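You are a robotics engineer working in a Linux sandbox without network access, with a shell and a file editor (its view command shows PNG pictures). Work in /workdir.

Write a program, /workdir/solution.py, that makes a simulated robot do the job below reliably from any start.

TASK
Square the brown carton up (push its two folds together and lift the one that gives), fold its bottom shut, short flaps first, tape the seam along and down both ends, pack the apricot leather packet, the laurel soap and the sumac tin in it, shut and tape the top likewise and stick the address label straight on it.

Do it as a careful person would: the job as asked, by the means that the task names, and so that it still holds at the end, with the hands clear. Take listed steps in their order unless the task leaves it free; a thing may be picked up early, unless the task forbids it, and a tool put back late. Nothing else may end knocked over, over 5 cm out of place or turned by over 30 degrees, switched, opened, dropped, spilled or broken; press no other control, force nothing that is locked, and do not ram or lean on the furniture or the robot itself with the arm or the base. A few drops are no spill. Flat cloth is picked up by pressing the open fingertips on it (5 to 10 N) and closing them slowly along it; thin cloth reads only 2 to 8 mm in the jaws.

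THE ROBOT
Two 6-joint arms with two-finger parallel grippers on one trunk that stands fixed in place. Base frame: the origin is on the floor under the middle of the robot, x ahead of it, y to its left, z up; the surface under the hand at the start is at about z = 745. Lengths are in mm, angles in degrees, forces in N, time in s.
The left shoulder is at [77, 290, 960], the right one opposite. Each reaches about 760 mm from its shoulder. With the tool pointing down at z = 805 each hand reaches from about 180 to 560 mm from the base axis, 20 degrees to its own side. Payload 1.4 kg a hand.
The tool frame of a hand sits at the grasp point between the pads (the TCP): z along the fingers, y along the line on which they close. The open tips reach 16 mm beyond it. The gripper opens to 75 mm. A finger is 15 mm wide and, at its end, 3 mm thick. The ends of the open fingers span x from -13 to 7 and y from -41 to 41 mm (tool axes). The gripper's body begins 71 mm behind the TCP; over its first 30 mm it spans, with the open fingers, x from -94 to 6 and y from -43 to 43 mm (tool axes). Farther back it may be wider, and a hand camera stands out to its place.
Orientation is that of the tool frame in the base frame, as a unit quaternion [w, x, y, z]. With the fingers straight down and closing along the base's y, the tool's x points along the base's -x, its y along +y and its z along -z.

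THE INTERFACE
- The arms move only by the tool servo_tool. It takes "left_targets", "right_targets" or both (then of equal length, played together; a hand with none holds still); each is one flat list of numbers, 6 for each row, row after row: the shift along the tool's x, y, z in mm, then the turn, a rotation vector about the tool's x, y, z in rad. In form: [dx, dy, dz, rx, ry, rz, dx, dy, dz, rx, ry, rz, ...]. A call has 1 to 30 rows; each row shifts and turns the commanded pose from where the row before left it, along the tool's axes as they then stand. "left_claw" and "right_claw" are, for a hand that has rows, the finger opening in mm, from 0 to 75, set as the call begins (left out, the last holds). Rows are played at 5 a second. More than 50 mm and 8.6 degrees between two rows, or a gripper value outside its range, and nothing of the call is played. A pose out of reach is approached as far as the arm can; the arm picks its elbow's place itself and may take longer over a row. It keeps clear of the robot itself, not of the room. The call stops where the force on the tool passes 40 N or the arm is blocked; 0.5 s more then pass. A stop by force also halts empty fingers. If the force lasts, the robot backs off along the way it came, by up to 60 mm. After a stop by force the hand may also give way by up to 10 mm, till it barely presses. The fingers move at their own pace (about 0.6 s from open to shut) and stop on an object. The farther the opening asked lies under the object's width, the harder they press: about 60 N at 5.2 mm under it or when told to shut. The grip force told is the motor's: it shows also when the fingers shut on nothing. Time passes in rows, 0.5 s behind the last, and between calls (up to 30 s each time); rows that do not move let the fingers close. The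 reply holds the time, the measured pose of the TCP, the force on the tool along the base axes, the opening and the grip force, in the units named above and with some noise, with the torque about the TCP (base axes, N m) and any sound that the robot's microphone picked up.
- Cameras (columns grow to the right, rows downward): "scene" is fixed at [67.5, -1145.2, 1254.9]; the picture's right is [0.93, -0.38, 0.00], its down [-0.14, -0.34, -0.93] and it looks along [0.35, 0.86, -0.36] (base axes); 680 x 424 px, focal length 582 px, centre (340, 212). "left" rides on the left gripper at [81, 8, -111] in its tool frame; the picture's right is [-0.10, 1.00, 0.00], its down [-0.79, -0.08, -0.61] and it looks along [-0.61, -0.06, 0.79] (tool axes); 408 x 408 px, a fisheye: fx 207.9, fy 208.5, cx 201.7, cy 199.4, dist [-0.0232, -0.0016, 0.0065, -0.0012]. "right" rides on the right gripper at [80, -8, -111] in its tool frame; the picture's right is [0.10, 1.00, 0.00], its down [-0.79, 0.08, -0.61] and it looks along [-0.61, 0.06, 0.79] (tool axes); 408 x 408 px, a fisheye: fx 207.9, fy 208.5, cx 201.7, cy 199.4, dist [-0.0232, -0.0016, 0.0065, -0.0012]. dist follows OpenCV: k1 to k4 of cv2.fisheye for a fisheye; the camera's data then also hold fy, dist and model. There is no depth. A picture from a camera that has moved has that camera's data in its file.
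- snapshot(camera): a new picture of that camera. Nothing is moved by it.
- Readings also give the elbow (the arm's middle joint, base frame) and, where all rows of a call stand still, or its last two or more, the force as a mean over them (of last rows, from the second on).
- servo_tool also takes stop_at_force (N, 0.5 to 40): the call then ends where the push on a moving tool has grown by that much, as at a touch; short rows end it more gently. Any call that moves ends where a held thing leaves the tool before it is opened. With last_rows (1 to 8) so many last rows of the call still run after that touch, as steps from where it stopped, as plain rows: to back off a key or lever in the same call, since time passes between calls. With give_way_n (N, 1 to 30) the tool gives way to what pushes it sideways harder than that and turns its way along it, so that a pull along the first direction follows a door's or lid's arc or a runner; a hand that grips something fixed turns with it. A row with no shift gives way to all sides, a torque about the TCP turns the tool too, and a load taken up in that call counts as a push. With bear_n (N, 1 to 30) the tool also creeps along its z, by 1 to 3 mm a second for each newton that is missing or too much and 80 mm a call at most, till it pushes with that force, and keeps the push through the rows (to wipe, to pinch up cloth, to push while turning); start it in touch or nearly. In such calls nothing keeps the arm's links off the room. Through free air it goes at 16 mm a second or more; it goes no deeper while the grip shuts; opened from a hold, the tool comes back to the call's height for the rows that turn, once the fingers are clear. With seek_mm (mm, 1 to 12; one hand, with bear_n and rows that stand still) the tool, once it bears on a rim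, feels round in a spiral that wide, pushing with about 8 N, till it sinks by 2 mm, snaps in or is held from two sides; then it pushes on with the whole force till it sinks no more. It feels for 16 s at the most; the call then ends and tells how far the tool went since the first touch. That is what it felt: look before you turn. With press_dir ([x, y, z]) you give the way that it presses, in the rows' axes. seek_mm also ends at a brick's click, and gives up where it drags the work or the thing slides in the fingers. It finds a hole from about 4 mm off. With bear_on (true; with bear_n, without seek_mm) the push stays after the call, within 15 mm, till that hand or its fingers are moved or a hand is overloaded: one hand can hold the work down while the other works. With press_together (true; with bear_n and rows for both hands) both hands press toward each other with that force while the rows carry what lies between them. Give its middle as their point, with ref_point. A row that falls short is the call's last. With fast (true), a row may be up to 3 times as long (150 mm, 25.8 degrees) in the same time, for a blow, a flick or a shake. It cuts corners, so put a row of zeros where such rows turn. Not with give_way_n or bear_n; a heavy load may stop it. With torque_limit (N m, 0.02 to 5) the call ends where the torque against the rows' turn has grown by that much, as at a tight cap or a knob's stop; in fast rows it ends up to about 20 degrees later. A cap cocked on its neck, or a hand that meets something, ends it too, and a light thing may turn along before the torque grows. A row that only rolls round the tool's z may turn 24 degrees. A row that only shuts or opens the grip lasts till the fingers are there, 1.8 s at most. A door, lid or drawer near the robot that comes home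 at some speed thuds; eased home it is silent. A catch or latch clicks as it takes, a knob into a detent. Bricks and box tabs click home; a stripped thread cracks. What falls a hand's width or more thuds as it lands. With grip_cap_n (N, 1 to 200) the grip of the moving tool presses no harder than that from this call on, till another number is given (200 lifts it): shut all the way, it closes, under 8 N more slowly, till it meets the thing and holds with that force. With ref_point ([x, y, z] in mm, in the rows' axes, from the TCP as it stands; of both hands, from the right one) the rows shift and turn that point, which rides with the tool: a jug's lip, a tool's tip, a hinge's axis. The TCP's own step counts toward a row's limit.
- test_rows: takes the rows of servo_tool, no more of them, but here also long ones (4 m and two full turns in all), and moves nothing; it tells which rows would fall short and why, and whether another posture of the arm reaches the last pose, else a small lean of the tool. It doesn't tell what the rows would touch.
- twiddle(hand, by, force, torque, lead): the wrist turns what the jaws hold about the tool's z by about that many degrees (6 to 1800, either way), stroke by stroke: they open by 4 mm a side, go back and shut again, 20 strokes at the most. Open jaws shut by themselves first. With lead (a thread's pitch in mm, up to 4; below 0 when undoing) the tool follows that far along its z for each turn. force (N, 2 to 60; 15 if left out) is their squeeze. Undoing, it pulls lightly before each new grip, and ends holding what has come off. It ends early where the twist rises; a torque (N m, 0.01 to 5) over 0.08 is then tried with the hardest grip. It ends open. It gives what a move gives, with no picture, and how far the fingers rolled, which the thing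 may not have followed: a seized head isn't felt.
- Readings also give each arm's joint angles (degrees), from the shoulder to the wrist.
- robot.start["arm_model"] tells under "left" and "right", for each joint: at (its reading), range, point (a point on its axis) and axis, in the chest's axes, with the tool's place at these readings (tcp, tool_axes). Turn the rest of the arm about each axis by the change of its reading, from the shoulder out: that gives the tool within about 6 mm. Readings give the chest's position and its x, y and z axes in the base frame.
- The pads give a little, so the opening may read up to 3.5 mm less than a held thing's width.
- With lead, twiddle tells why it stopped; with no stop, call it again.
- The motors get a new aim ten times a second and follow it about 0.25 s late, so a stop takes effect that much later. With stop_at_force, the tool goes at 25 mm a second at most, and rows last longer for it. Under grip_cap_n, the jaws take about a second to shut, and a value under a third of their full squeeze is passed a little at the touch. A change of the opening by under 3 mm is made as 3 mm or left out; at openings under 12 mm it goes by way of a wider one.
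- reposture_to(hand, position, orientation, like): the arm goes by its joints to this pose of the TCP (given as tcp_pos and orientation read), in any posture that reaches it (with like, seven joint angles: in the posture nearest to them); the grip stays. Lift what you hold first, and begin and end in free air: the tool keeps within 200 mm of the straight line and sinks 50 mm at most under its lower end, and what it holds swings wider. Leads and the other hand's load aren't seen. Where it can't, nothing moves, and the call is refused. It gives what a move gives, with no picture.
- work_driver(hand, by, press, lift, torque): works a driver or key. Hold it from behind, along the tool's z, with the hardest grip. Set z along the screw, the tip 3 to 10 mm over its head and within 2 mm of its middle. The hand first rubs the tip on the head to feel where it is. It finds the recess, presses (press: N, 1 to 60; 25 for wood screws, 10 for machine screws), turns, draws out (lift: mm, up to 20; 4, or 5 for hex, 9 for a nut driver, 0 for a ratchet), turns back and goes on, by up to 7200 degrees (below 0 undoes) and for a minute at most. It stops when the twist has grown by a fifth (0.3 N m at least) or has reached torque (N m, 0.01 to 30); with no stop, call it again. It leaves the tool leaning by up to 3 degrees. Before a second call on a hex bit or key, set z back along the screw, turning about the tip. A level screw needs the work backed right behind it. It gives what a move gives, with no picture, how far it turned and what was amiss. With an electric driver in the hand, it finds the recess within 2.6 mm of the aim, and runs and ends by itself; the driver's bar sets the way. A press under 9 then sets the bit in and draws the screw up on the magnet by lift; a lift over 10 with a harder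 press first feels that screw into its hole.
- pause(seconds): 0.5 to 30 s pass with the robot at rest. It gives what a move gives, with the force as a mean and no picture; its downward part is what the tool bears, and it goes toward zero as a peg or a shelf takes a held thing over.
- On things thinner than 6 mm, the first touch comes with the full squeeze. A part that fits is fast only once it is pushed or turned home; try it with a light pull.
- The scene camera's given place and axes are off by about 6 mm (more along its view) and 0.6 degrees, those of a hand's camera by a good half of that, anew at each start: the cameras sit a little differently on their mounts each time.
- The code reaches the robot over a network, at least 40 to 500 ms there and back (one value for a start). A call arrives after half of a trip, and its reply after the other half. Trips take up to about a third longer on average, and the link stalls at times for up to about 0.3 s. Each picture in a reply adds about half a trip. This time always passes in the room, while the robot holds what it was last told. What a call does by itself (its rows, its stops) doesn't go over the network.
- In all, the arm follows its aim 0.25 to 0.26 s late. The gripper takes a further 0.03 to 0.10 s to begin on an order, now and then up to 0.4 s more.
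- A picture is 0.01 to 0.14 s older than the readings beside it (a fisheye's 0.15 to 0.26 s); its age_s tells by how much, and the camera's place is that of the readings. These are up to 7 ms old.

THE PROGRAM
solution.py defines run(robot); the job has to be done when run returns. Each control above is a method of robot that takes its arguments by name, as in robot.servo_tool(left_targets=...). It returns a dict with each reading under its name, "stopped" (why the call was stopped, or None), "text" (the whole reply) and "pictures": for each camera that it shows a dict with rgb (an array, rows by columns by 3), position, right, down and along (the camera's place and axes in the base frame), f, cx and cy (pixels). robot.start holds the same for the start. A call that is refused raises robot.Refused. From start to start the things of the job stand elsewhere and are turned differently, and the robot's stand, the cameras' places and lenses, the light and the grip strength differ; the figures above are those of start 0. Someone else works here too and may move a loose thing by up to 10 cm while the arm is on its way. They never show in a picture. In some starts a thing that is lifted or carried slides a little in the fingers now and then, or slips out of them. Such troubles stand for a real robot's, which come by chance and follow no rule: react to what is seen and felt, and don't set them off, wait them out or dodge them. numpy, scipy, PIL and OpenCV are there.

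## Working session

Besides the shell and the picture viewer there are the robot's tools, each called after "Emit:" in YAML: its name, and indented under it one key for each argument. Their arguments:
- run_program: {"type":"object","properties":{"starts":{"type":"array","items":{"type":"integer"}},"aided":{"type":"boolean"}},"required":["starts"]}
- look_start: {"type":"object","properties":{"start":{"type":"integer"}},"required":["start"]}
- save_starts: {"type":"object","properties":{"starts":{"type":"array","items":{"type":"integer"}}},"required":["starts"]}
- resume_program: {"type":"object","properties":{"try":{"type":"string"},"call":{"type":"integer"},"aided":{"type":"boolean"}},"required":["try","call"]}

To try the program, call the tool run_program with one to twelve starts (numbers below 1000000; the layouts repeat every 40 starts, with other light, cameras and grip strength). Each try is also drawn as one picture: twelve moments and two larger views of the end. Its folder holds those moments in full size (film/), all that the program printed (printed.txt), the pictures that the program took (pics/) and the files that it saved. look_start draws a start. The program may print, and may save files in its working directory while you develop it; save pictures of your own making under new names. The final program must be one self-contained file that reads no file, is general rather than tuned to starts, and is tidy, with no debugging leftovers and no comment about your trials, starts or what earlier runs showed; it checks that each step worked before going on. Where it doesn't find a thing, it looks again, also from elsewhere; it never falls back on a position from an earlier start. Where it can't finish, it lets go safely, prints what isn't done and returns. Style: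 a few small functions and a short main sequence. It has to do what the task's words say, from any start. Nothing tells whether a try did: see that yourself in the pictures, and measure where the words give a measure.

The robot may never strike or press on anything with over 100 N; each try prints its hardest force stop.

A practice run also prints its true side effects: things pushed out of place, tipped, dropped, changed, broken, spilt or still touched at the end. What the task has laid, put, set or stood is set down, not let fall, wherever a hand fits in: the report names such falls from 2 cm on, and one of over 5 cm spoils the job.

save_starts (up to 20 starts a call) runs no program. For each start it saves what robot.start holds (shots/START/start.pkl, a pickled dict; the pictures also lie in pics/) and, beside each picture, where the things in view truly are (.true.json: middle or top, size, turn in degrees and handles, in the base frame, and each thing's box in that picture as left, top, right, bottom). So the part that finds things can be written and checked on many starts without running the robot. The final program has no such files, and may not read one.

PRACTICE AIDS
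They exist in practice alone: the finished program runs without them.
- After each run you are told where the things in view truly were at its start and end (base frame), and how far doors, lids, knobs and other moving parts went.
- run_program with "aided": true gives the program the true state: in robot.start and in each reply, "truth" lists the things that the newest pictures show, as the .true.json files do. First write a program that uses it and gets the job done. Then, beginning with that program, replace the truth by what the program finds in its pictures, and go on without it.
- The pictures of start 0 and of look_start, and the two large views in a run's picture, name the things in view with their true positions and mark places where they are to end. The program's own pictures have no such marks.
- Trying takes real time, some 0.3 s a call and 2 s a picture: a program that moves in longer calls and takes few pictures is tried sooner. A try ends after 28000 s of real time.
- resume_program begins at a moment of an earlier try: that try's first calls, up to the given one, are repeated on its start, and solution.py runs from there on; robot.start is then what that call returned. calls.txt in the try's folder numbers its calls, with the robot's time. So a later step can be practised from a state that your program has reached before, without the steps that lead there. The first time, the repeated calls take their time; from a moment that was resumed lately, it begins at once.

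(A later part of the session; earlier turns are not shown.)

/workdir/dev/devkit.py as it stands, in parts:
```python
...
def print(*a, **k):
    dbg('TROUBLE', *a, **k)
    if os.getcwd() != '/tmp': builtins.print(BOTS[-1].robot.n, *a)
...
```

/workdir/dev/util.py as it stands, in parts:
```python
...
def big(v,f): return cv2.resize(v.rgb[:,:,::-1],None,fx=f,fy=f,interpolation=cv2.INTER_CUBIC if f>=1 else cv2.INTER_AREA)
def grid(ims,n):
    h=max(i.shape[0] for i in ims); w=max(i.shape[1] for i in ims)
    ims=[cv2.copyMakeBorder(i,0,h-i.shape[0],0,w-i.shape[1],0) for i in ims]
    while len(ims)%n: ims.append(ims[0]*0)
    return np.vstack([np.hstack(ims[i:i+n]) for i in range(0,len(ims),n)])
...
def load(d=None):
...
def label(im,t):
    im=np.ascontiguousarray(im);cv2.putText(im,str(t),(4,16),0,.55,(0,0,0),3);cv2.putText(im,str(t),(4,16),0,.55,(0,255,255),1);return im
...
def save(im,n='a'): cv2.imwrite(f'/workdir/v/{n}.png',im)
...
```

```bash
cd /workdir && ls runs | tail -14; grep -n "body" runs/093_start1014/calls.txt | head -5 | cut -c1-400; grep -c "body" runs/093_*/calls.txt; grep -h "^end\| end " runs/093_*/dev.txt | cut -c1-200 | head -50
```

```text
092_start1010
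092_start1011
093_start1012
093_start1013
093_start1014
093_start1015
093_start1016
093_start1017
093_start1020
093_start1022
093_start1023
093_start1024
093_start1035
093_start1039
runs/093_start1012/calls.txt:0
runs/093_start1013/calls.txt:0
runs/093_start1014/calls.txt:0
runs/093_start1015/calls.txt:0
runs/093_start1016/calls.txt:0
runs/093_start1017/calls.txt:0
runs/093_start1020/calls.txt:0
runs/093_start1022/calls.txt:0
runs/093_start1023/calls.txt:0
runs/093_start1024/calls.txt:0
runs/093_start1035/calls.txt:0
runs/093_start1039/calls.txt:0
end 1 [7, 11, 8, 8, 11, 20, 40, 51, 52, 54, 53, 53, 54, 55, 54, 53, 53, 55, 56, 56, 58, 58, 59, 58, 56, 56, 56, 56]
end -1 [69, 65, 65, 64, 65, 67, 65, 63, 64, 65, 64, 65, 65, 66, 65, 65, 66, 67, 65, 64, 65, 66, 64, 66, 64, 63, 55, 44]
end 1 [8, 19, 26, 39, 45, 47, 49, 52, 50, 50, 50, 51, 51, 52, 55, 55, 57, 58, 57, 60, 63, 61, 60, 60, 61, 63, 62, 63]
end -1 [57, 62, 60, 62, 63, 61, 59, 59, 59, 59, 59, 60, 56, 56, 55, 55, 57, 56, 55, 56, 58, 58, 57, 55, 54, 55, 55, 56]
end 1 [8, 13, 17, 26, 38, 37, 38, 37, 38, 36, 39, 38, 38, 42, 39, 39, 38, 42, 46, 46, 46, 48, 46, 45, 49, 51, 51, 49]
end -1 [61, 67, 69, 67, 69, 66, 68, 65, 66, 66, 65, 64, 66, 66, 67, 66, 67, 66, 67, 68, 67, 67, 69, 67, 64, 65, 59, 47]
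end 1 [6, 12, 16, 24, 26, 29, 31, 32, 34, 36, 36, 38, 36, 40, 43, 45, 43, 44, 47, 50, 51, 51, 52, 55, 61, 60, 59, 59]
end -1 [50, 57, 60, 58, 55, 57, 58, 57, 54, 54, 56, 53, 55, 54, 52, 52, 54, 53, 53, 52, 52, 53, 54, 53, 51, 55, 56, 55]
end 1 [6, 7, 11, 20, 35, 41, 43, 43, 45, 48, 49, 49, 47, 50, 51, 51, 52, 53, 53, 55, 57, 57, 58, 59, 58, 58, 59, 59]
end -1 [56, 63, 63, 62, 62, 63, 61, 60, 60, 60, 61, 61, 62, 61, 61, 62, 63, 63, 61, 59, 62, 62, 61, 61, 60, 56, 47, 33]
end 1 [10, 19, 29, 42, 46, 46, 49, 50, 50, 47, 47, 47, 47, 51, 51, 55, 54, 56, 57, 57, 58, 58, 58, 60, 62, 62, 63, 63]
end -1 [47, 57, 58, 57, 57, 56, 57, 56, 55, 57, 57, 55, 54, 54, 56, 56, 55, 57, 55, 55, 55, 55, 54, 52, 54, 56, 58, 57]
end 1 [9, 10, 16, 25, 32, 33, 34, 34, 35, 35, 36, 36, 37, 38, 39, 41, 42, 42, 43, 44, 45, 45, 47, 47, 46, 47, 48, 49]
end -1 [57, 64, 62, 62, 61, 63, 62, 61, 60, 59, 60, 60, 61, 60, 59, 60, 61, 60, 59, 62, 60, 61, 61, 62, 60, 55, 47, 34]
end 1 [8, 14, 23, 30, 41, 46, 49, 50, 50, 51, 49, 49, 52, 54, 56, 57, 58, 56, 56, 56, 57, 57, 58, 58, 58, 60, 60, 64]
end -1 [47, 56, 57, 55, 54, 56, 54, 54, 54, 55, 53, 54, 54, 54, 54, 54, 55, 53, 54, 54, 53, 55, 55, 55, 54, 56, 56, 54]
end 1 [12, 11, 9, 16, 17, 28, 40, 42, 41, 44, 43, 43, 44, 44, 43, 43, 44, 47, 47, 49, 48, 47, 48, 50, 49, 49, 50, 52]
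end -1 [63, 64, 64, 64, 64, 65, 64, 63, 62, 61, 65, 62, 63, 64, 62, 61, 61, 61, 61, 63, 63, 63, 62, 61, 60, 58, 53, 42]
end 1 [7, 20, 30, 43, 52, 54, 56, 56, 54, 55, 55, 55, 57, 59, 60, 60, 60, 57, 58, 61, 62, 62, 64, 62, 62, 64, 64, 63]
end -1 [51, 57, 56, 56, 56, 57, 55, 54, 55, 56, 57, 55, 54, 55, 55, 55, 54, 55, 53, 54, 56, 56, 54, 54, 53, 53, 56, 55]
end 1 [5, 8, 17, 33, 61, 64, 63, 64, 59, 59, 59, 59, 62, 63, 64, 56, 58, 57, 56, 57, 57, 61, 61, 58, 55, 55, 54, 53]
end -1 [41, 51, 61, 66, 64, 63, 62, 65, 64, 65, 63, 61, 62, 58, 63, 65, 62, 61, 64, 70, 65, 63, 63, 64, 63, 62, 64, 60]
end 1 [6, 4, 17, 32, 43, 49, 46, 50, 58, 51, 46, 53, 54, 56, 56, 60, 61, 61, 57, 60, 59, 58, 61, 68, 65, 63, 61, 59]
end -1 [41, 53, 57, 54, 55, 58, 57, 56, 55, 56, 53, 58, 56, 52, 52, 54, 54, 54, 49, 50, 48, 48, 52, 55, 54, 51, 49, 51]
end 1 [13, 12, 17, 22, 35, 49, 50, 50, 49, 51, 49, 49, 49, 47, 49, 50, 52, 57, 57, 56, 56, 55, 54, 57, 57, 56, 57, 56]
end -1 [53, 59, 60, 62, 61, 63, 62, 60, 59, 62, 61, 59, 62, 63, 64, 62, 63, 62, 62, 61, 61, 60, 61, 58, 59, 60, 54, 45]
end 1 [-1, 8, 9, 13, 15, 13, 10, 8, 12, 10, 11, 11, 12, 11, 13, 12, 12, 13, 15, 15, 16, 17, 17, 14, 16, 18, 19, 21]
end -1 [61, 65, 65, 65, 62, 63, 62, 63, 63, 62, 62, 63, 62, 62, 65, 61, 64, 63, 63, 64, 63, 62, 63, 65, 63, 65, 64, 55]
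end 1 [4, 0, 11, 16, 21, 24, 22, 20, 21, 18, 18, 18, 19, 19, 17, 18, 17, 18, 17, 17, 18, 19, 19, 19, 18, 20, 24, 24]
end -1 [50, 60, 62, 56, 56, 56, 56, 55, 54, 53, 54, 54, 55, 55, 55, 55, 57, 54, 53, 52, 53, 53, 54, 53, 54, 53, 55, 55]
end 1 [5, 13, 19, 33, 45, 45, 42, 42, 45, 46, 48, 47, 44, 43, 43, 49, 48, 48, 52, 53, 50, 50, 49, 50, 51, 53, 50, 48]
end -1 [52, 60, 61, 60, 60, 58, 57, 58, 56, 59, 59, 59, 58, 59, 60, 59, 58, 58, 56, 58, 57, 58, 61, 61, 58, 58, 58, 55]
end 1 [1, 15, 27, 36, 41, 42, 46, 50, 48, 47, 44, 44, 44, 46, 46, 48, 51, 51, 52, 55, 53, 52, 53, 57, 56, 54, 55, 58]
end -1 [52, 56, 56, 57, 53, 54, 53, 53, 54, 55, 53, 50, 53, 55, 54, 51, 52, 50, 51, 52, 53, 52, 50, 51, 49, 48, 52, 53]
end 1 [-1, 12, 18, 28, 60, 60, 57, 54, 55, 56, 55, 54, 55, 57, 54, 56, 56, 56, 54, 55, 55, 55, 56, 57, 57, 57, 58, 57]
end -1 [55, 64, 67, 68, 65, 66, 67, 63, 62, 62, 66, 66, 67, 65, 64, 63, 62, 63, 64, 64, 64, 64, 64, 65, 64, 65, 65, 64]
end 1 [5, 20, 36, 53, 69, 65, 64, 62, 61, 59, 59, 60, 58, 60, 59, 60, 57, 57, 57, 59, 57, 58, 59, 58, 57, 56, 55, 56]
end -1 [51, 64, 61, 58, 58, 59, 61, 60, 59, 58, 59, 57, 57, 62, 63, 61, 59, 60, 61, 62, 61, 62, 60, 59, 60, 60, 59, 58]
end 1 [5, 10, 12, 23, 29, 27, 26, 28, 29, 30, 32, 34, 31, 31, 33, 34, 36, 39, 42, 41, 41, 40, 39, 40, 42, 44, 47, 47]
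end -1 [50, 59, 62, 59, 59, 57, 58, 58, 55, 58, 57, 56, 57, 59, 58, 57, 57, 58, 58, 60, 62, 58, 58, 58, 58, 59, 57, 53]
end 1 [1, 12, 16, 24, 29, 30, 29, 33, 35, 33, 34, 33, 35, 37, 37, 40, 41, 44, 44, 46, 46, 49, 48, 48, 50, 54, 55, 55]
end -1 [40, 51, 57, 56, 56, 55, 53, 54, 54, 53, 52, 51, 53, 53, 54, 54, 54, 53, 52, 53, 53, 52, 54, 55, 53, 53, 54, 54]
```

```bash
cd /workdir && cat src/c_vision.py; cat dev/util.py; cat dev/e40.py; cat dev/s37.py
```

```text
# ---------------------------------------------------------------- finding things

def shades(view):
    """Redness, yellowness and brightness of each pixel, against the table's."""
    logs = np.log(cv2.GaussianBlur(view.rgb, (0, 0), 0.6).astype(np.float32) + 8)
    return (logs @ [[1, 0, 1 / 3], [-1, 1, 1 / 3], [0, -1, 1 / 3]] - view.arm.tint).astype(np.float32)


def plan_view(views, T, xs, ys):
    """The shades of the level plane T as seen from above: at each place the median of the five steepest views."""
    grid = at(T, np.dstack([*np.meshgrid(xs, ys, indexing="ij"), np.zeros((len(xs), len(ys)))]))
    layers, slants = [], []
    for view in views:
        uv, ray = view.pixels(grid).astype(np.float32), view.T[:3, 3] - grid
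        seen = cv2.remap(view.clear(), uv, None, cv2.INTER_NEAREST) > 0
        layers.append(np.where(seen[..., None], cv2.remap(shades(view), uv, None, cv2.INTER_LINEAR), np.inf))
        slants.append(np.where(seen, np.hypot(ray[..., 0], ray[..., 1]) / ray[..., 2], np.inf))
    layers = np.sort(np.take_along_axis(np.array(layers), np.argsort(slants, axis=0)[:5, ..., None], 0), axis=0)
    middle = np.isfinite(layers).sum(0, keepdims=True) // 2
    return np.nan_to_num(np.take_along_axis(layers, middle, 0)[0], posinf=-1)


def colours(plan):
    """How well each place of a plan view fits each colour, from 0 to 1."""
    red, yellow, light = np.moveaxis(plan, -1, 0)

    def every(*excess):
        return np.clip(0.5 + 5 * np.min(excess, axis=0), 0, 1)

    return {"red": every(red - 0.35, 0.1 - yellow), "green": every(-0.18 - red, yellow + 0.1),
            "orange": every(red - 0.05, yellow - 0.2), "white": every(light - 0.4, -0.15 - yellow),
            "black": every(-0.1 - red, -0.2 - yellow, 0.05 - light, light + 0.99),
            "wood": every(red + 0.12, yellow + 0.18),
            "card": every(light / 2 - 1.5 * red + 0.04, 0.55 - light, red + 0.2, 0.2 - np.abs(yellow))}


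def spot(views, z, patches, yaws, near=(480, 0), reach=(330, 680)):
    """Where a pattern of patches (colour, weight, x, y, length, width) fits the level z best, and how well."""
    xs, ys = (np.arange(c - r, c + r, 4.0) for c, r in zip(near, reach))
    maps = colours(plan_view(views, pose(z * UP), xs, ys))
    size = int(max(np.hypot(abs(x) + a / 2, abs(y) + (b or a) / 2) for _, _, x, y, a, b in patches) / 4) + 1
    cells = 4.0 * (np.indices((2 * size + 1,) * 2).transpose(1, 2, 0) - size)
    best = (-1, None)
    for yaw in yaws:
        score = 0
        for colour, weight, x, y, a, b in patches:
            off = np.abs(cells @ rz(yaw)[:2, :2] - [x, y])
            inside = (off <= [a / 2, b / 2]).all(-1) if b else np.linalg.norm(off, axis=-1) <= a / 2
            score += weight * cv2.filter2D(maps[colour], -1, inside / inside.sum(), borderType=cv2.BORDER_CONSTANT)
        i, j = np.unravel_index(score.argmax(), score.shape)
        if score[i, j] > best[0]:
            best = score[i, j], pose([xs[i], ys[j], TABLE], rz(yaw))
    return best


def outline(parts):
    """Points along the edges of blocks and of discs (which have two sizes only), and the edges' directions."""
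    points, ways = [], []
    for T, half in parts:
        if len(half) == 2:
            turns = np.linspace(0, 2 * np.pi, int(half[0] * 0.6) + 8, endpoint=False)
            way = np.column_stack([-np.sin(turns), np.cos(turns), 0 * turns])
            local = np.column_stack([half[0] * np.cos(turns), half[0] * np.sin(turns), half[1] + 0 * turns])
        else:
            rows = [(np.roll([s, b, c], k) * half, np.eye(3)[k]) for k in range(3)
                    for s in np.linspace(-1, 1, int(half[k] / 7) + 2)[1:-1]
                    for b in ((-1, 1) if half[k - 2] > 2 else (1,)) for c in ((-1, 1) if half[k - 1] > 2 else (1,))]
            local, way = map(np.array, zip(*rows))
        points.append(at(T, local))
        ways.append(way @ T[:3, :3].T)
    return np.vstack(points), np.vstack(ways)


def visible(view, points, parts):
    """Which points the view shows, with the parts in the way."""
    uv = np.clip(view.pixels(points).round().astype(int), 0, np.array(view.rgb.shape[1::-1]) - 1)
    seen = cv2.erode(view.clear(), np.ones((7, 7), np.uint8), borderValue=0)[uv[:, 1], uv[:, 0]] > 0
    for T, half in parts:
        half = np.maximum(np.r_[[0.75 * half[0]] * 2, half[1]] if len(half) == 2 else half - 0.7, 0.01)
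        eye, ends = at(inv(T), view.T[:3, 3]), at(inv(T), points)
        hits = np.sort((np.array([-half, half])[:, None] - eye) / (ends - eye + 1e-9), axis=0)
        seen &= ~((hits[0].max(1) < hits[1].min(1)) & (hits[0].max(1) < 0.995))
    return seen


def edge_profiles(view, parts, points, ways, spread):
    """For each seen point: the edge strength across its edge, and how the model's numbers move it along that."""
    seen = visible(view, points[0], parts)
    uv = view.pixels(points[:, seen])
    along = view.pixels(points[0, seen] + ways[seen]) - uv[0]
    along /= np.linalg.norm(along, axis=1, keepdims=True) + 1e-9
    across = along[:, ::-1] * [1, -1]
    moves = ((uv[1:] - uv[0]) * across).sum(-1).T * 10
    step = np.maximum(np.linalg.norm(moves * spread, axis=1) / 7, 0.4)[:, None]
    if not seen.any():
        return np.zeros((0, 41)), moves
    line = uv[0, :, None] + (step * np.arange(-21, 22))[..., None] * across[:, None]
    logs = np.log(view.rgb.astype(np.float32) + 25)
    cut = sum(cv2.remap(logs, (line + k * along[:, None]).astype(np.float32), None, cv2.INTER_LINEAR)
              for k in (-2, -1, 0, 1, 2)) / 5
    change = cut[:, 2:] - cut[:, :-2]
    strength = np.linalg.norm(change - 0.5 * change.mean(-1, keepdims=True), axis=-1)
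    return strength / (strength.max(1, keepdims=True) + 0.025), moves / step


def fit(views, model, spread):
    """The numbers, from zero within about their spread, that lay the model on the pictures' edges, and how well."""
    rng, spread = np.random.default_rng(0), np.array(spread, float)
    x = np.zeros(len(spread))
    for scale in (1, 0.5, 0.22, 0.1, 0.04):
        parts = model(x)
        points = np.array([outline(model(x + d))[0] for d in np.vstack([0 * x, 0.1 * np.eye(len(x))])])
        ways = outline(parts)[1]
        profiles, moves = map(np.vstack, zip(*[edge_profiles(v, parts, points, ways, scale * spread) for v in views]))
        if len(profiles) < 8:
            return x, 0.0
        pick = rng.permutation(len(profiles))[:900]
        profiles, moves, rows = profiles[pick], moves[pick], np.arange(len(pick))
        mean, cover = 0 * x, np.diag((1.3 * scale * spread) ** 2)
        for _ in range(10):
            tries = rng.multivariate_normal(mean, cover, 500)
            where = np.clip(20 + tries @ moves.T, 0, 39.99)
            cell, part = where.astype(int), where % 1
            score = (profiles[rows, cell] * (1 - part) + profiles[rows, cell + 1] * part).mean(1)
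            best = np.argsort(0.004 * (((x + tries) / spread) ** 2).sum(1) - score)[:40]
            mean, cover = tries[best].mean(0), 0.8 * np.cov(tries[best].T) + 0.2 * cover
        x = x + mean
    return x, score[best].mean()


def moved(T, x):
    """T shifted by x[0], x[1] and x[3] along the base's axes and turned by x[2] about the vertical."""
    return pose(T[:3, 3] + [x[0], x[1], x[3]], rz(x[2]) @ T[:3, :3])


def locate(views, T, parts, spread=(8, 8, 5, 3)):
    """Refines the pose of a rigid thing that stands level."""
    x, quality = fit(views, lambda x: [(moved(T, x) @ P, half) for P, half in parts], spread)
    return moved(T, x), quality


def search(views, T, parts, more=()):
    """Like locate, for a thing that may stand a hand's width from where it is expected, or near some more poses."""
    ring = [shifted(T, rz(angle) @ [far, 0, 0]) for far, step in ((0, 360), (55, 60), (105, 36))
            for angle in range(0, 360, step)]
    return max((locate(views, T, parts, (22, 22, 9, 2)) for T in [*ring, *more]), key=lambda pair: pair[1])


def lying(x, y, top, *size):
    """A block or a disc (diameter, height) with its top at this height."""
    return block(pose([x, y, top - size[-1] / 2]), *size)


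# Each thing has its origin on the table: the level and pattern to spot it by, the turns to try, and its parts.
THINGS = {
    "carton": (8, [("card", 2.6, 75, 0, 370, 262), ("card", -1.6, 75, 0, 430, 322)], range(-135, -44, 4),
               [lying(75, 0, 11, 370, 262, 0), *[lying(40, v, 11, 0, 70, 0) for v in (-95, 95)]]),
    "soap": (37, [("green", 1.5, 0, 0, 58, 46), ("green", -0.5, 0, 0, 80, 70)], range(0, 180, 10),
             [lying(0, 0, 37, 58, 46, 32)]),
    "tin": (31, [("red", 1.5, 0, 0, 54, 0), ("red", -1.2, 0, 0, 90, 0), ("white", 0.7, 0, 0, 20, 0),
                 ("white", -0.7, 0, 0, 90, 0)], [0], [lying(0, 0, 31, 54, 26)]),
    "packet": (25, [("orange", 1.8, 0, 0, 110, 50), ("orange", -1.5, 0, 0, 140, 80), ("white", 0.6, 0, 0, 44, 22),
                    ("white", -0.6, 0, 0, 140, 80)], range(0, 180, 6), [lying(0, 0, 25, 110, 50, 20)]),
    "label": (80, [("white", 1, 0, 0, 62, 100), ("white", -0.6, 0, 0, 110, 150), ("black", 0.7, 0, 37, 120, 110)],
              range(0, 360, 6), [lying(0, 0, 80, 62, 100, 0), lying(0, 37, 79.5, 120, 110, 75)]),
    "gun": (50, [("red", 0.7, 0, 0, 70, 0), ("orange", 0.6, 0, 0, 104, 0), ("red", 0.5, -122, -27.5, 125, 24)],
            range(0, 360, 5), [lying(0, 0, 59, 72, 2), lying(0, 0, 59, 104, 50), lying(103, -59, 60, 23, 50),
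                               lying(-123, -27.5, 49, 125, 22, 34)]),
}
STAND = [("white", 1, 25, 0, 50, 340), ("white", -1, -25, 0, 50, 340)]
# For each tray: the hand on its side, the things on it, its middle in the frame of the first of them, and its size.
TRAYS = {"gun tray": ("right", ("gun", "soap", "tin"), (-35, 34, 0), (340, 250)),
         "label tray": ("left", ("label", "packet"), (0, -44, 0), (180, 300))}
PARTS = {name: thing[3] for name, thing in THINGS.items()}
PARTS.update({name: [lying(0, 0, 12, *tray[3], 12)] for name, tray in TRAYS.items()})


def find(views, name, **where):
    """Where a thing is, and how sure the colours and the edges are of it."""
    z, patches, yaws, parts = THINGS[name]
    score, T = spot(views, TABLE + z, patches, yaws, **where)
    turns = {"label": (0, 180), "soap": (0, 90)}.get(name, (0,))
    T, quality = max((locate(views, T @ pose(R=rz(about)), parts) for about in turns), key=lambda pair: pair[1])
    return T, score, quality


def learn_tint(arm, views):
    plan = plan_view([v for v in views if v.arm is arm], pose(TABLE * UP), range(260, 620, 10), range(-300, 400, 10))
    arm.tint = arm.tint + np.median(plan.reshape(-1, 3), axis=0)
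import sys,json,glob,os
for _f in sorted(glob.glob('/workdir/src/[a-y]_*.py')): exec(compile(open(_f).read(),_f,'exec'))
import pickle,traceback
dbg=print
np.set_printoptions(precision=1, suppress=True, linewidth=200)
def start(st): return pickle.load(open(f'/workdir/shots/{st%40}/start.pkl','rb'))
def truth(st):
    T={}
    for c in ('scene','left','right'):
        for t in json.load(open(f'/workdir/shots/{st%40}/pics/000_{c}.true.json'))['things']: T[t['name']]=t
    return T
def line(im,v,A,B,f=1,col=(0,255,0)):
    uv=(v.pixels(np.linspace(A,B,20))+.5)*f-.5
    cv2.polylines(im,[np.round(np.clip(uv,-5000,5000)*16).astype(np.int32)],False,col,1,cv2.LINE_AA,4)
def big(v,f): return cv2.resize(v.rgb[:,:,::-1],None,fx=f,fy=f,interpolation=cv2.INTER_CUBIC if f>=1 else cv2.INTER_AREA)
def grid(ims,n):
    h=max(i.shape[0] for i in ims); w=max(i.shape[1] for i in ims)
    ims=[cv2.copyMakeBorder(i,0,h-i.shape[0],0,w-i.shape[1],0) for i in ims]
    while len(ims)%n: ims.append(ims[0]*0)
    return np.vstack([np.hstack(ims[i:i+n]) for i in range(0,len(ims),n)])
def lastrun(k=-1): return sorted(glob.glob('/workdir/runs/*_start*'),key=lambda s:(int(s.split('/')[-1].split('_')[0]),os.path.getmtime(s)))[k]
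def fix_arm(a):
    a.twist = np.zeros((6, 4, 4)); a.twist[:, :3, :3] = np.cross(np.eye(3), a.axis[:, None]); a.twist[:, :3, 3] = np.cross(a.point, a.axis)
    a.load = getattr(a, 'load', []); a.rise = getattr(a, 'rise', 0.); a.tint = getattr(a, 'tint', np.array([.24, .36, 4.58]))
def fakebot(st=14):
    return Robot(type('S',(),dict(start=start(st))))
def load(d=None):
    d=d or lastrun()
    if not d.startswith('/'): d=sorted(glob.glob('/workdir/runs/'+d+'*'))[0]
    L=pickle.load(open(d+'/log.pkl','rb'));arms={}
    for s in SIDES: arms[s]=Arm.__new__(Arm);arms[s].__dict__.update(L['arms'][s]);fix_arm(arms[s])
    V=[]
    for x in L['views']:
        v=View.__new__(View);v.__dict__.update(x);v.arm=arms.get(x['arm']);v.balls=getattr(v,'balls',[]);v.covered=getattr(v,'covered',[]);V.append(v)
    return V,arms,L['log']
def label(im,t):
    im=np.ascontiguousarray(im);cv2.putText(im,str(t),(4,16),0,.55,(0,0,0),3);cv2.putText(im,str(t),(4,16),0,.55,(0,255,255),1);return im
def ortho(v,B,x0,x1,y0,y1,z,res=.5,step=20):
    X,Y=np.meshgrid(np.arange(x0,x1,res),np.arange(y1,y0,-res))
    im=cv2.remap(np.ascontiguousarray(v.rgb[:,:,::-1]),v.pixels(at(B,np.dstack([X,Y,X*0+z]))).astype(np.float32),None,cv2.INTER_CUBIC)
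    for x in range(int(np.ceil(x0/step))*step,x1,step):
        for y in range(int(np.ceil(y0/step))*step,y1,step): cv2.circle(im,(int((x-x0)/res),int((y1-y)/res)),2 if x%100==0 and y%100==0 else 1,(255,255,0),-1)
        cv2.putText(im,str(x),(int((x-x0)/res)-10,10),0,.35,(255,255,255))
    for y in range(int(np.ceil(y0/step))*step,y1,step): cv2.putText(im,str(y),(0,int((y1-y)/res)+4),0,.35,(255,255,255))
    return im
def save(im,n='a'): cv2.imwrite(f'/workdir/v/{n}.png',im)
def sheet(d=None,n=4,crop=(100,60,560,424),f=.8,sel=None,name='a'):
    V,_,_=load(d);ims=[]
    for v in (V if sel is None else V[sel]):
        if v.arm is None: im=v.rgb[crop[1]:crop[3],crop[0]:crop[2],::-1]
        else: im=v.rgb[:crop[3]-crop[1],:,::-1]
        ims.append(label(cv2.resize(im,None,fx=f,fy=f,interpolation=cv2.INTER_AREA if f<1 else cv2.INTER_CUBIC),f"{v.n} {getattr(v,'tag','')}"))
    save(grid(ims,n),name)
def mosaic(V,x0,x1,y0,y1,z,res=1.,step=50):
    X,Y=np.meshgrid(np.arange(x0,x1,res),np.arange(y1,y0,-res)); st=[]
    for v in V:
        if v.arm is None: continue
        uv=v.pixels(np.dstack([X,Y,X*0+z])).astype(np.float32)
        im=cv2.remap(v.rgb,uv,None,cv2.INTER_CUBIC).astype(np.float32); im[cv2.remap(v.clear(),uv,None,cv2.INTER_NEAREST)==0]=np.nan; st.append(im)
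    import warnings; warnings.simplefilter('ignore')
    im=np.nan_to_num(np.nanmedian(np.array(st),0)).astype(np.uint8)[:,:,::-1].copy()
    for x in range(int(np.ceil(x0/step))*step,x1,step):
        for y in range(int(np.ceil(y0/step))*step,y1,step): cv2.circle(im,(int((x-x0)/res),int((y1-y)/res)),1,(255,255,0),-1)
        cv2.putText(im,str(x),(int((x-x0)/res)-10,10),0,.35,(255,255,255))
    for y in range(int(np.ceil(y0/step))*step,y1,step): cv2.putText(im,str(y),(0,int((y1-y)/res)+4),0,.35,(255,255,255))
    return im
STS=[0,1,5,8,9,11,14,18,21,33,35,37]
def alltruth(st,V=()):
    T=truth(st)
    for v in V:
        for t in v.truth or []: T[t['name']]=t
    if 'label feeder' not in T:
        t=T['address label']; T['label feeder']=dict(t,centre=at(pose(t['centre'],rz(t['yaw'])),[0,33,-38]))
    if 'brown carton' not in T:
        t=T['brown carton inside']; T['brown carton']=dict(t,centre=at(pose(t['top'],rz(t['yaw'])),[0,50,-76]))
    return T

def resurvey(st,run='043'):
    """recalibrates a stored survey with the present model"""
    V,arms,_=load(f'{run}_start{st}'); H=[v for v in V if v.arm][:24]
    for v in H: a=v.arm; v.q=v.motors+a.sag(v.motors)-a.FLEX*(v.aim-v.motors-v.sense*a.DRAG)/a.GIVE-a.LAG*v.sense; v.place()
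    n=calibrate(list(arms.values()),H); return H,arms,alltruth(st,V),n
def overlay(v,parts,f=2,col=(0,255,0),im=None):
    im=big(v,f) if im is None else im; P,t=outline(parts); ok=visible(v,P,parts)
    for p in (v.pixels(P[ok])+.5)*f-.5: cv2.circle(im,tuple(np.round(p*16).astype(int).tolist()),14,col,-1,cv2.LINE_AA,4)
    return im

def showfits(run=None,sel=None,f=1.,n=4,maxv=4):
    d=lastrun() if run is None else sorted(glob.glob('/workdir/runs/'+run+'*'))[0]
    V={v.n:v for v in load(d)[0]}; F=pickle.load(open(d+'/fits.pkl','rb')); ims=[]
    for i in (range(len(F)) if sel is None else sel):
        for k in F[i][0][:maxv]: ims.append(label(overlay(V[k],F[i][1],f)[:int(330*f)],f'{i}:{k}'))
    save(grid(ims,n))
def truebot(st):
    """a robot whose room comes from the truth of a start"""
    g=fakebot(st); T={}
    for d in sorted(glob.glob(f'/workdir/shots/{st%40}/pics/*.true.json')):
        for t in json.load(open(d))['things']: T[t['name']]=t
    P=lambda t,o=(0,0,0):pose([*t.get('centre',t.get('top'))[:2],745],rz(t['yaw']))@pose(o)
    K=dict(carton=P(T['brown carton inside'],[0,50,0]),gun=P(T['red tape gun'],[23,7,0]) if 'red tape gun' in T else P(T['laurel soap'])@pose([0,0,0],rz(86))@pose([87,-120,0]),label=P(T['address label']),soap=P(T['laurel soap']),tin=P(T['sumac tin']),packet=P(T['apricot leather packet']))
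    for n,X in K.items(): note(g,n,shifted(X,[-12,0,0]))
    k=g.known
    for n,(_,th,mid,_) in TRAYS.items(): note(g,n,k[th[0]]@pose(mid))
    k['edge']={1:-505,33:-520,9:-475,11:-475,35:-425,21:-376,37:-360}.get(st%40,-610)
    g.room['stand']=[block(pose([max(K['carton'][0,3]+190,660)-12,K['carton'][1,3]-75,745])@pose([0,0,0],ry(12))@pose([70,0,150]),160,440,330)]
    g.room['wall']=[block(pose([400,max(470,K['label'][1,3]+120,K['packet'][1,3]+60)+145,1000]),1600,200,1200)]
    for a in g.arm.values(): a.q=np.array(REST,float); a.goal=a.fk(a.q)
    return g

def felt(self):
    """The force that the hand exerts, from how far its motors lag."""
    F, points, dirs = self.chain(self.links() + self.offset)
    torque = self.strain() - np.cross(dirs, at(F, self.centre) - points) @ (self.weight * UP) / 1000
    trust = self.GIVE / self.DRAG
    levers = np.cross(dirs, at(F, self.contact) - points) / 1000
    return np.linalg.lstsq(levers * trust[:, None], torque * trust, rcond=None)[0]

Arm.felt = felt
def on_level(self, uv, z):
    ray = self.bearings(uv) @ self.T[:3, :3].T
    return self.T[:3, 3] + ray * (z - self.T[2, 3]) / np.minimum(ray[..., 2:], -1e-3)

View.on_level = on_level
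_persist, _run, _count = persist, run, itertools.count()
def persist(g, step):
    global VERBOSE
    BOTS.append(g); VERBOSE = False
    ok = _persist(g, step); k = next(_count)
    if ok: checkpoint(g, f'{k}_{step.__name__}'); tell(g); carton_truth(g)
    else: print('GAVE UP', step.__name__)
    return ok
def run(robot):
    try:
        _run(Spy(robot))
    finally: dump(BOTS[-1])
from util import *
def state(ck):
    d=pickle.load(open(f'/workdir/runs/{ck}.pkl','rb')); g=fakebot(0); g.room=d['room']; g.known=d['known']
    for s in SIDES: g.arm[s].__dict__.update(d['arms'][s])
    return g
if __name__=='__main__':
  for st in (0,6,27,19):
    g=state(f'078_start{st}/ck_lay_out'); C=g.known['carton']; a=g.arm['right']; a.width=28
    for z in (45,12,-2):
        q=g.posture('right',at_edge(C,-143,z)); c,r=a.balls(q); d=g.spaces(c,[n for n in g.room if n!='trunk'])[0]-r; k=d.argmin()
        print(st,z,q.round(),k,len(r),c[0,k].round(),r[k],d[k].round())
```

```bash
cd /workdir/dev && cat devkit.py | head -150; ls ../runs/093_start1023; grep -n "robot's body\|body" ../runs/093_start1014/*.txt | cut -c1-300 | head
```

```text
# ---- development only
import pickle, os, time, traceback
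np.set_printoptions(precision=1, suppress=True, linewidth=200)
def felt(self):
    """The force that the hand exerts, from how far its motors lag."""
    F, points, dirs = self.chain(self.links() + self.offset)
    torque = self.strain() - np.cross(dirs, at(F, self.centre) - points) @ (self.weight * UP) / 1000
    trust = self.GIVE / self.DRAG
    levers = np.cross(dirs, at(F, self.contact) - points) / 1000
    return np.linalg.lstsq(levers * trust[:, None], torque * trust, rcond=None)[0]

Arm.felt = felt
def on_level(self, uv, z):
    ray = self.bearings(uv) @ self.T[:3, :3].T
    return self.T[:3, 3] + ray * (z - self.T[2, 3]) / np.minimum(ray[..., 2:], -1e-3)

View.on_level = on_level
class Spy:
    """counts calls, logs replies"""
    def __init__(s, robot): s.r = robot; s.start = robot.start; s.n = 0; s.log = []; s.last = {}; s.Refused = getattr(robot, 'Refused', Exception)
    def __getattr__(s, name):
        def call(**a):
            r = getattr(s.r, name)(**a); s.n += 1; s.last = r
            s.log.append((s.n, name, {k: v for k, v in r.items() if k != 'pictures'}))
            if r.get('stopped') or 'out of reach' in r['text']: dbg('  call', s.n, 'STOP', r['stopped'] or [l for l in r['text'].split('\n') if 'reach' in l])
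            for l in r['text'].split('\n'):
                if 'sound' in l or 'heard' in l or 'microphone' in l: dbg('  call', s.n, l)
            return r
        return call
VIEWS = []
_look = Robot.look
def _spy_look(self, name):
    v = _look(self, name); v.n = self.robot.n; v.name = name; v.truth = self.robot.last.get('truth'); v.hands = {s: a.true() for s, a in self.arm.items()}
    if v.arm: v.motors, v.sense, v.aim = v.arm.motors, v.arm.sense, v.arm.aim
    VIEWS.append(v); return v
Robot.look = _spy_look
_send = Robot.send
def _spy_send(self, steps, options):
    ok = _send(self, steps, options); self.robot.log[-1][2]['sent'] = {s: a.sent for s, a in self.arm.items()}
    return ok
Robot.send = _spy_send
def view_dict(v):
    d = dict(v.__dict__); d['arm'] = v.arm.side if v.arm else None; return d
def dump(g):
    pickle.dump(dict(views=[view_dict(v) for v in VIEWS], log=g.robot.log, arms={s: a.__dict__ for s, a in g.arm.items()}), open('log.pkl', 'wb'))
def checkpoint(g, name, **state):
    pickle.dump(dict(n=g.robot.n, arms={s: dict(a.__dict__) for s, a in g.arm.items()}, state=state, room=g.room, known=g.known), open(f'ck_{name}.pkl', 'wb'))
    dbg('checkpoint', name, 'at call', g.robot.n)
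def fix_arm(a):
    a.twist = np.zeros((6, 4, 4)); a.twist[:, :3, :3] = np.cross(np.eye(3), a.axis[:, None]); a.twist[:, :3, 3] = np.cross(a.point, a.axis)
    a.unsure = getattr(a, 'unsure', False); a.thing = getattr(a, 'thing', None); a.load = getattr(a, 'load', []); a.rise = getattr(a, 'rise', 0.); a.tint = getattr(a, 'tint', np.array([.24, .36, 4.58]))
def restore(robot, path):
    d = pickle.load(open(path, 'rb')); g = Robot.__new__(Robot); g.robot = Spy(robot); g.robot.n = d['n']; g.reply = robot.start; g.arm = {}; g.heard = ''; g.tries = 0
    g.room = Robot(robot).room if 'arm_model' in robot.start else Robot(type('S', (), dict(start=pickle.load(open('/workdir/shots/0/start.pkl', 'rb'))))).room
    g.room.update(d.get('room', {})); g.known = d.get('known', {})
    for s in SIDES:
        g.arm[s] = Arm.__new__(Arm); g.arm[s].push = np.zeros(3); g.arm[s].sense = np.zeros(6); g.arm[s].carry(); g.arm[s].__dict__.update(d['arms'][s])
        fix_arm(g.arm[s])
        if 'aim' not in d['arms'][s]: g.arm[s].aim = g.arm[s].aim_for(g.arm[s].row())
    return g, d['state']
def tell(g, tag=''):
    out = [tag]
    for s, a in g.arm.items():
        out.append(f"{s[0]} {a.true()[:3,3].round()} e{(a.true()[:3,3]-a.goal[:3,3]).round()} a{gap(a.true(),a.goal)[1]:.0f} F{a.force.round()} w{a.width:.0f}")
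    dbg(g.robot.n, *out)
SHORT = {'back bottom flap': 'Bb', 'front bottom flap': 'Fb', 'left bottom flap': 'Lb', 'right bottom flap': 'Rb', 'back top flap': 'Bt', 'front top flap': 'Ft', 'left top flap': 'Lt', 'right top flap': 'Rt', 'left wall': 'L', 'right wall': 'R', 'back wall': 'B'}
KNOWN = {}
def carton_truth(g, tag=''):
    out = []
    for t in g.robot.last.get('truth') or []:
        KNOWN[t['name']] = t
        n = t['name'].replace('brown carton', '').strip()
        if n in SHORT: out.append(f"{SHORT[n]}{t['now']:.0f}")
        elif n == '': out.append(f"C{np.array(t['centre']).astype(int)}y{t['yaw']:.0f}t{t.get('tilt')}")
    dbg('   ', tag, *sorted(out))
def snap(g, tag='', cams=('scene',)):
    for c in cams: v = g.look(c); v.tag = tag
    tell(g, tag); carton_truth(g)
def tip_at(g, s, x=-1.0, y=0.0): return at(g.arm[s].true(), [x, y, 16])

def aim(g, side, eye, target, up=(1, 0, 0), off=22):
    """tool pose whose camera is at eye and has the target 'off' degrees above the picture's centre"""
    z = unit(np.subtract(target, eye)); R = axes(z, -np.asarray(up, float)) @ ry(37.6 - off)
    return pose(np.asarray(eye, float) - R @ [81, 8 if side == 'left' else -8, -111], R)
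def tell(g, tag=''):
    out = [tag]
    for s, a in g.arm.items():
        if s in QUIET: continue
        out.append(f"{s[0]} {at(a.true(), a.contact).round()} e{(at(a.true(), a.contact)-at(a.goal, a.contact)).round()} a{gap(a.true(),a.goal)[1]:.0f} P{a.felt()} w{a.width:.0f}")
    dbg(g.robot.n, *out)
QUIET = set()
def carton_truth(g, tag='', seen={}):
    out = []
    for t in g.robot.last.get('truth') or []:
        KNOWN[t['name']] = t
        n = t['name'].replace('brown carton', '').strip()
        if n in SHORT: k, s = SHORT[n], f"{t['now']:.0f}"
        elif n == '' or 'tray' not in n and 'door' not in n and n != 'inside' and 'centre' in t: k, s = n[-5:] or 'C', f"{np.array(t['centre']).astype(int)}y{t.get('yaw',0):.0f}t{t.get('tilt')}"
        else: continue
        if seen.get(k) != s.replace('-0', '0'): out.append(k + s)
        seen[k] = s.replace('-0', '0')
    if out: dbg('   ', tag, *sorted(out))
_fit = fit
def fit(views, model, spread):
    x, q = _fit(views, model, spread); FITS.append(([v.n for v in views], model(x), model(0 * x)))
    if VERBOSE: dbg('      fit', [v.n for v in views][-4:], x, round(q, 2))
    return x, q
FITS = []; VERBOSE = True
_dump = dump
def dump(g):
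    _dump(g); pickle.dump(FITS, open('fits.pkl', 'wb'))
def stages(robot, *steps, ck=None, first=0):
    global VERBOSE
    g = restore(robot, f'/workdir/runs/{ck}.pkl')[0] if ck else Robot(Spy(robot)); BOTS.append(g)
    try:
        for k, step in enumerate(steps, first):
            VERBOSE = step is not survey
            if not persist(g, step): print('GAVE UP', step.__name__); break
            checkpoint(g, f'{k}_{step.__name__}'); tell(g); carton_truth(g)
    finally: dump(g)
def best_view(g, side, p, normal, n=6000):
    """a posture whose camera sees the point p on a surface with this normal"""
    arm = g.arm[side]; lo, hi = arm.limits(); rng = np.random.default_rng(0); sgn = 1 if side == 'left' else -1
    def score(q):
        F = arm.chain(q)[0]; eye = F[:, :3, :3] @ [81, 8 * sgn, -111] + F[:, :3, 3]; d = p - eye; dist = np.linalg.norm(d, axis=1); d /= dist[:, None]
        loc = np.einsum('nij,ni->nj', F[:, :3, :3], d); off = np.degrees(np.arccos(loc @ unit([-.2, 0, .98])))
        return np.minimum(-(d @ normal), .8) / np.maximum(dist, 150) * 200 - np.maximum(off - 18, 0) * .02 - np.maximum(30 - g.clearance(side, q), 0) * .05
    q = rng.uniform(np.maximum(lo + 6, [-60, -50, 25, -80, 0, -115]), np.minimum(hi - 6, [80, 80, 160, 85, 180, 115]), (n, 6)); s = np.concatenate([score(p) for p in np.array_split(q, 60)])
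    for sc in (10, 6, 3, 2):
        q = np.clip(np.repeat(q[np.argsort(-s)[:10]], 100, 0) + rng.normal(0, sc, (1000, 6)), np.maximum(lo + 6, [-90, -90, 25, -90, -90, -115]), hi - 6); s = np.concatenate([score(p) for p in np.array_split(q, 10)])
    dbg('view score', s.max().round(2), q[s.argmax()].round()); return q[s.argmax()]
def inspect(g):
    """pictures of both end walls and the top"""
    B = g.known['box']; g.go('left', REST)
    for side, p, n in (('right', [-114, 0, 10], -B[:3, 0]), ('right', [114, 0, 10], B[:3, 0]), ('right', [0, 0, 59], UP)):
        try: g.go(side, best_view(g, side, at(B, p), n), hold=2); g.look(side).tag = 'inspect'
        except Trouble as e: dbg(e)
    dbg([t for t in g.robot.last.get('truth') or [] if 'address' in t['name']])
import builtins
_LOG = []
def dbg(*a, **k):
    if os.getcwd() == '/tmp': return builtins.print(*a, **k)
    if not _LOG: _LOG.append(open('dev.txt', 'w'))
    builtins.print(*a, **k, file=_LOG[0], flush=True)
def print(*a, **k):
    dbg('TROUBLE', *a, **k)
    if os.getcwd() != '/tmp': builtins.print(BOTS[-1].robot.n, *a)
BOTS = []
calls.txt
ck_0_survey.pkl
ck_10_lay_on_end.pkl
ck_11_set_upright.pkl
ck_12_pack.pkl
ck_13_fold_short.pkl
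ck_14_fold_long.pkl
ck_15_tape.pkl
ck_16_stick_label.pkl
ck_17_put_gun.pkl
ck_18_push_carton_aside.pkl
ck_19_return_gun.pkl
ck_1_make_room.pkl
ck_20_return_trays.pkl
ck_2_rack_gun.pkl
ck_3_hook_flap.pkl
ck_4_lift_wall.pkl
ck_5_push_folds.pkl
ck_6_stand_up.pkl
ck_7_fold_short.pkl
ck_8_fold_long.pkl
ck_9_tape.pkl
dev.txt
film
film.png
fits.pkl
log.pkl
pics
printed.txt
solution.py
../runs/093_start1014/dev.txt:115:  call 353 STOP ["left hand out of reach, approached as far as the arm can: row 13 (row 13: the arm would meet the robot's body; short by 20.0 mm and 4.0 degrees)"]
../runs/093_start1014/dev.txt:116:  call 354 STOP ["left hand out of reach, approached as far as the arm can: row 2 (row 2: the arm would meet the robot's body; short by 16.0 mm and 3.0 degrees)"]
../runs/093_start1014/dev.txt:117:  call 355 STOP ["left hand out of reach, approached as far as the arm can: row 1 (row 1: the arm would meet the robot's body; short by 12.0 mm and 2.0 degrees)"]
```

```bash
cd /workdir/dev && cat > s42.py <<'E'
from util import *
import re
def endviews(run):
    V,arms,L=load(run); out=[]
    for k in (9,15):
        try: d=pickle.load(open(f'/workdir/runs/{run}/ck_{k}_tape.pkl','rb'))
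        except Exception: continue
        vs=[v for v in V if v.n<=d['n'] and v.arm is not None and v.arm.side=='left'][-2:]
        out.append((d,vs))
    return out
if __name__=='__main__':
    ims=[]
    for run in ('093_start1023','093_start1014'):
        for d,vs in endviews(run):
            for v in vs: ims.append(label(big(v,1),f'{run[-4:]} {v.n}')); print(v.q.round())
    save(grid(ims,4))
E
python3 s42.py; cat ../src/i_turn.py
```

```text
[ 25.  35.  63.  49.  43. -81.]
[ 69.   2. 106.  27.  98.  10.]
[ 21.  45.  63.  40.  42. -83.]
[ 62.   8. 118.   9.  93.   6.]
[ 22.  34.  66.  49.  40. -88.]
[ 67.  -2. 111.  27.  95.   4.]
[ 19.  42.  69.  36.  40. -87.]
[ 60.   8. 118.  10.  93.   2.]


# ---------------------------------------------------------------- turning the carton over

def tumbling(bot, to, angle, s, lift):
    """The carton's pose part of the way to a place, while it tips forward, this far above the table."""
    B, known = bot.known["box"], bot.known
    swing = wrap(heading(to[:3, 1]) - heading(B[:3, 1]))
    T = pose(B[:3, 3] + s * (to[:3, 3] - B[:3, 3]), rz(s * swing) @ B[:3, :3] @ ry(s * angle))
    lowest = outline(panels(T, known["upper"], known["lower"], known["corner"]))[0][:, 2].min()
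    return shifted(T, (TABLE + lift - lowest) * UP)


def tipped(T, edge, angle):
    """The pose T tipped back by the angle about a crosswise edge."""
    return T @ pose(edge, ry(-angle)) @ pose(-np.array(edge))


def lay_on_end(bot):
    """Takes the carton between a pad of each hand, near an upper corner, and lets it turn onto its far end."""
    def hands(steps, out=0):
        ways = {side: [] for side in SIDES}
        sides = ("left", 1, (-45, -15, -22)), ("right", -1, (-55, 3, 14))
        for (T, angle), (side, sign, rolls) in itertools.product(steps, sides):
            R = rz(heading(T[:3, 1]) - 90) @ ry(np.interp(angle, [0, 60, 90], rolls)) @ hand(-90 * sign, 45, 90 * sign)
            ways[side].append(tip(at(T, [-92, (78.6 + out) * sign, 31]), R, y=-33.5 * np.sign(R[2, 1])))
        return ways

    def sinking(*angles):
        return hands([(tipped(end, edge, angle), 90 - angle) for angle in angles])

    def squeeze(T, force, down=0):
        return dict(left_push=-force * T[:3, 1] - down * UP, right_push=force * T[:3, 1] - down * UP)

    if bot.known["lower"][0] > 45:
        return
    B, end, edge = bot.known["box"], pose([484, -48, TABLE + 113.6], rz(-15) @ ry(90)), [113.6, 0, -130.5]
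    start = {side: way[0] for side, way in hands([(B, 0)], 18).items()}
    for side, arm in bot.arm.items():
        arm.carry(contact=(-1, -33.5 * np.sign(start[side][2, 1]), 16))
    bot.meet(**start, claws=(67, 67))
    bot.move(**hands([(B, 0)]), speed=30)
    bot.move(**hands([(B, 0)]), **squeeze(B, 8), hold=3)
    tips = [at(arm.true(), arm.contact) for arm in bot.arm.values()]
    dbg("span", at(inv(B), tips))
    if abs((tips[0] - tips[1]) @ B[:3, 1] - 157) > 15:
        raise Trouble("the carton is not between the hands")
    way = [(tumbling(bot, tipped(end, edge, 30), 60, s, 10), 60 * s) for s in np.linspace(0, 1, 7)[1:]]
    doubt(bot)
    note_box(bot, end @ pose([0, 0, -18], ry(180)), [0] * 4, SHUT, 180 - bot.known["corner"])
    bot.move(**hands(way[:3]), **squeeze(way[2][0], 8, -0.4), speed=50, spin=20)
    bot.move(**hands(way[3:]), **squeeze(end, 8, -0.4), speed=50, spin=20, hold=2)
    snap(bot, "up")
    bot.move(**sinking(30, 22, 15), **squeeze(end, 7), speed=40)
    bot.move(**sinking(7, 0), **squeeze(end, 6, 1), speed=40, hold=2)
    bot.move(**hands([(end, 90)]), **squeeze(end, 0), hold=3)
    bot.move(**hands([(end, 90)], 18), speed=40)
    for arm in bot.arm.values():
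        arm.carry()
    see_box(bot)
    if bot.known["lower"][0] < 45:
        raise Trouble("the carton has not turned")


def set_upright(bot):
    """Takes the carton by a top flap and sets it on its bottom; for the last part it turns in a loose grip."""
    def holding(T, skew):
        return pinch(flap(T, "left", bot.known["upper"][2], bot.known["corner"]), skew, 41, 20)

    def tip_to(angle):
        return tipped(place, [-113.6, 0, -59.3], angle)

    B, place = bot.known["box"], PLACES["top"]
    if B[2, 2] > 0.5:
        return
    ready = back(holding(B, -12), 48)
    way = bot.choose("left", ([shifted(ready, z * UP) for z in np.linspace(top, 0, 5)] for top in (200, 100, 0)),
                     ("right",), enough=12, least=-10)
    bot.meet(way[0], REST, (40, None))
    bot.move(left=way, speed=80, hold=1)
    bot.move(left=holding(B, -12), speed=50, hold=1)
    if bot.grip("left", 0, 6, grip_cap_n=30) < 1.5:
        raise Trouble("the flap is not between the fingers")
    bot.arm["left"].carry("carton", 0.8, at(inv(holding(B, -12)), B[:3, 3]))
    way = [holding(tumbling(bot, tip_to(32), 58, s, 20), -12) for s in np.linspace(0, 1, 6)]
    doubt(bot)
    note_box(bot, place, bot.known["upper"])
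    bot.move(left=way, speed=80, spin=25)
    snap(bot, "tipped")
    bot.move(left=holding(tip_to(32), -12), speed=30)
    bot.arm["left"].carry()
    bot.move(left=[holding(tip_to(angle), 20 - angle) for angle in (32, 24, 16)], left_push=-UP, speed=30, grip_cap_n=4)
    bot.move(left=[holding(tip_to(angle), 20 - angle) for angle in (8, 0)], left_push=-2 * UP, speed=30, hold=2)
    bot.move(left=holding(place, 20), left_push=0 * UP, grip_cap_n=200, left_claw=34, hold=3)
    bot.move(left=back(holding(place, 20), 60))
    see_box(bot)
    if bot.known["box"][2, 2] < 0.5:
        raise Trouble("the carton does not stand upright")
```

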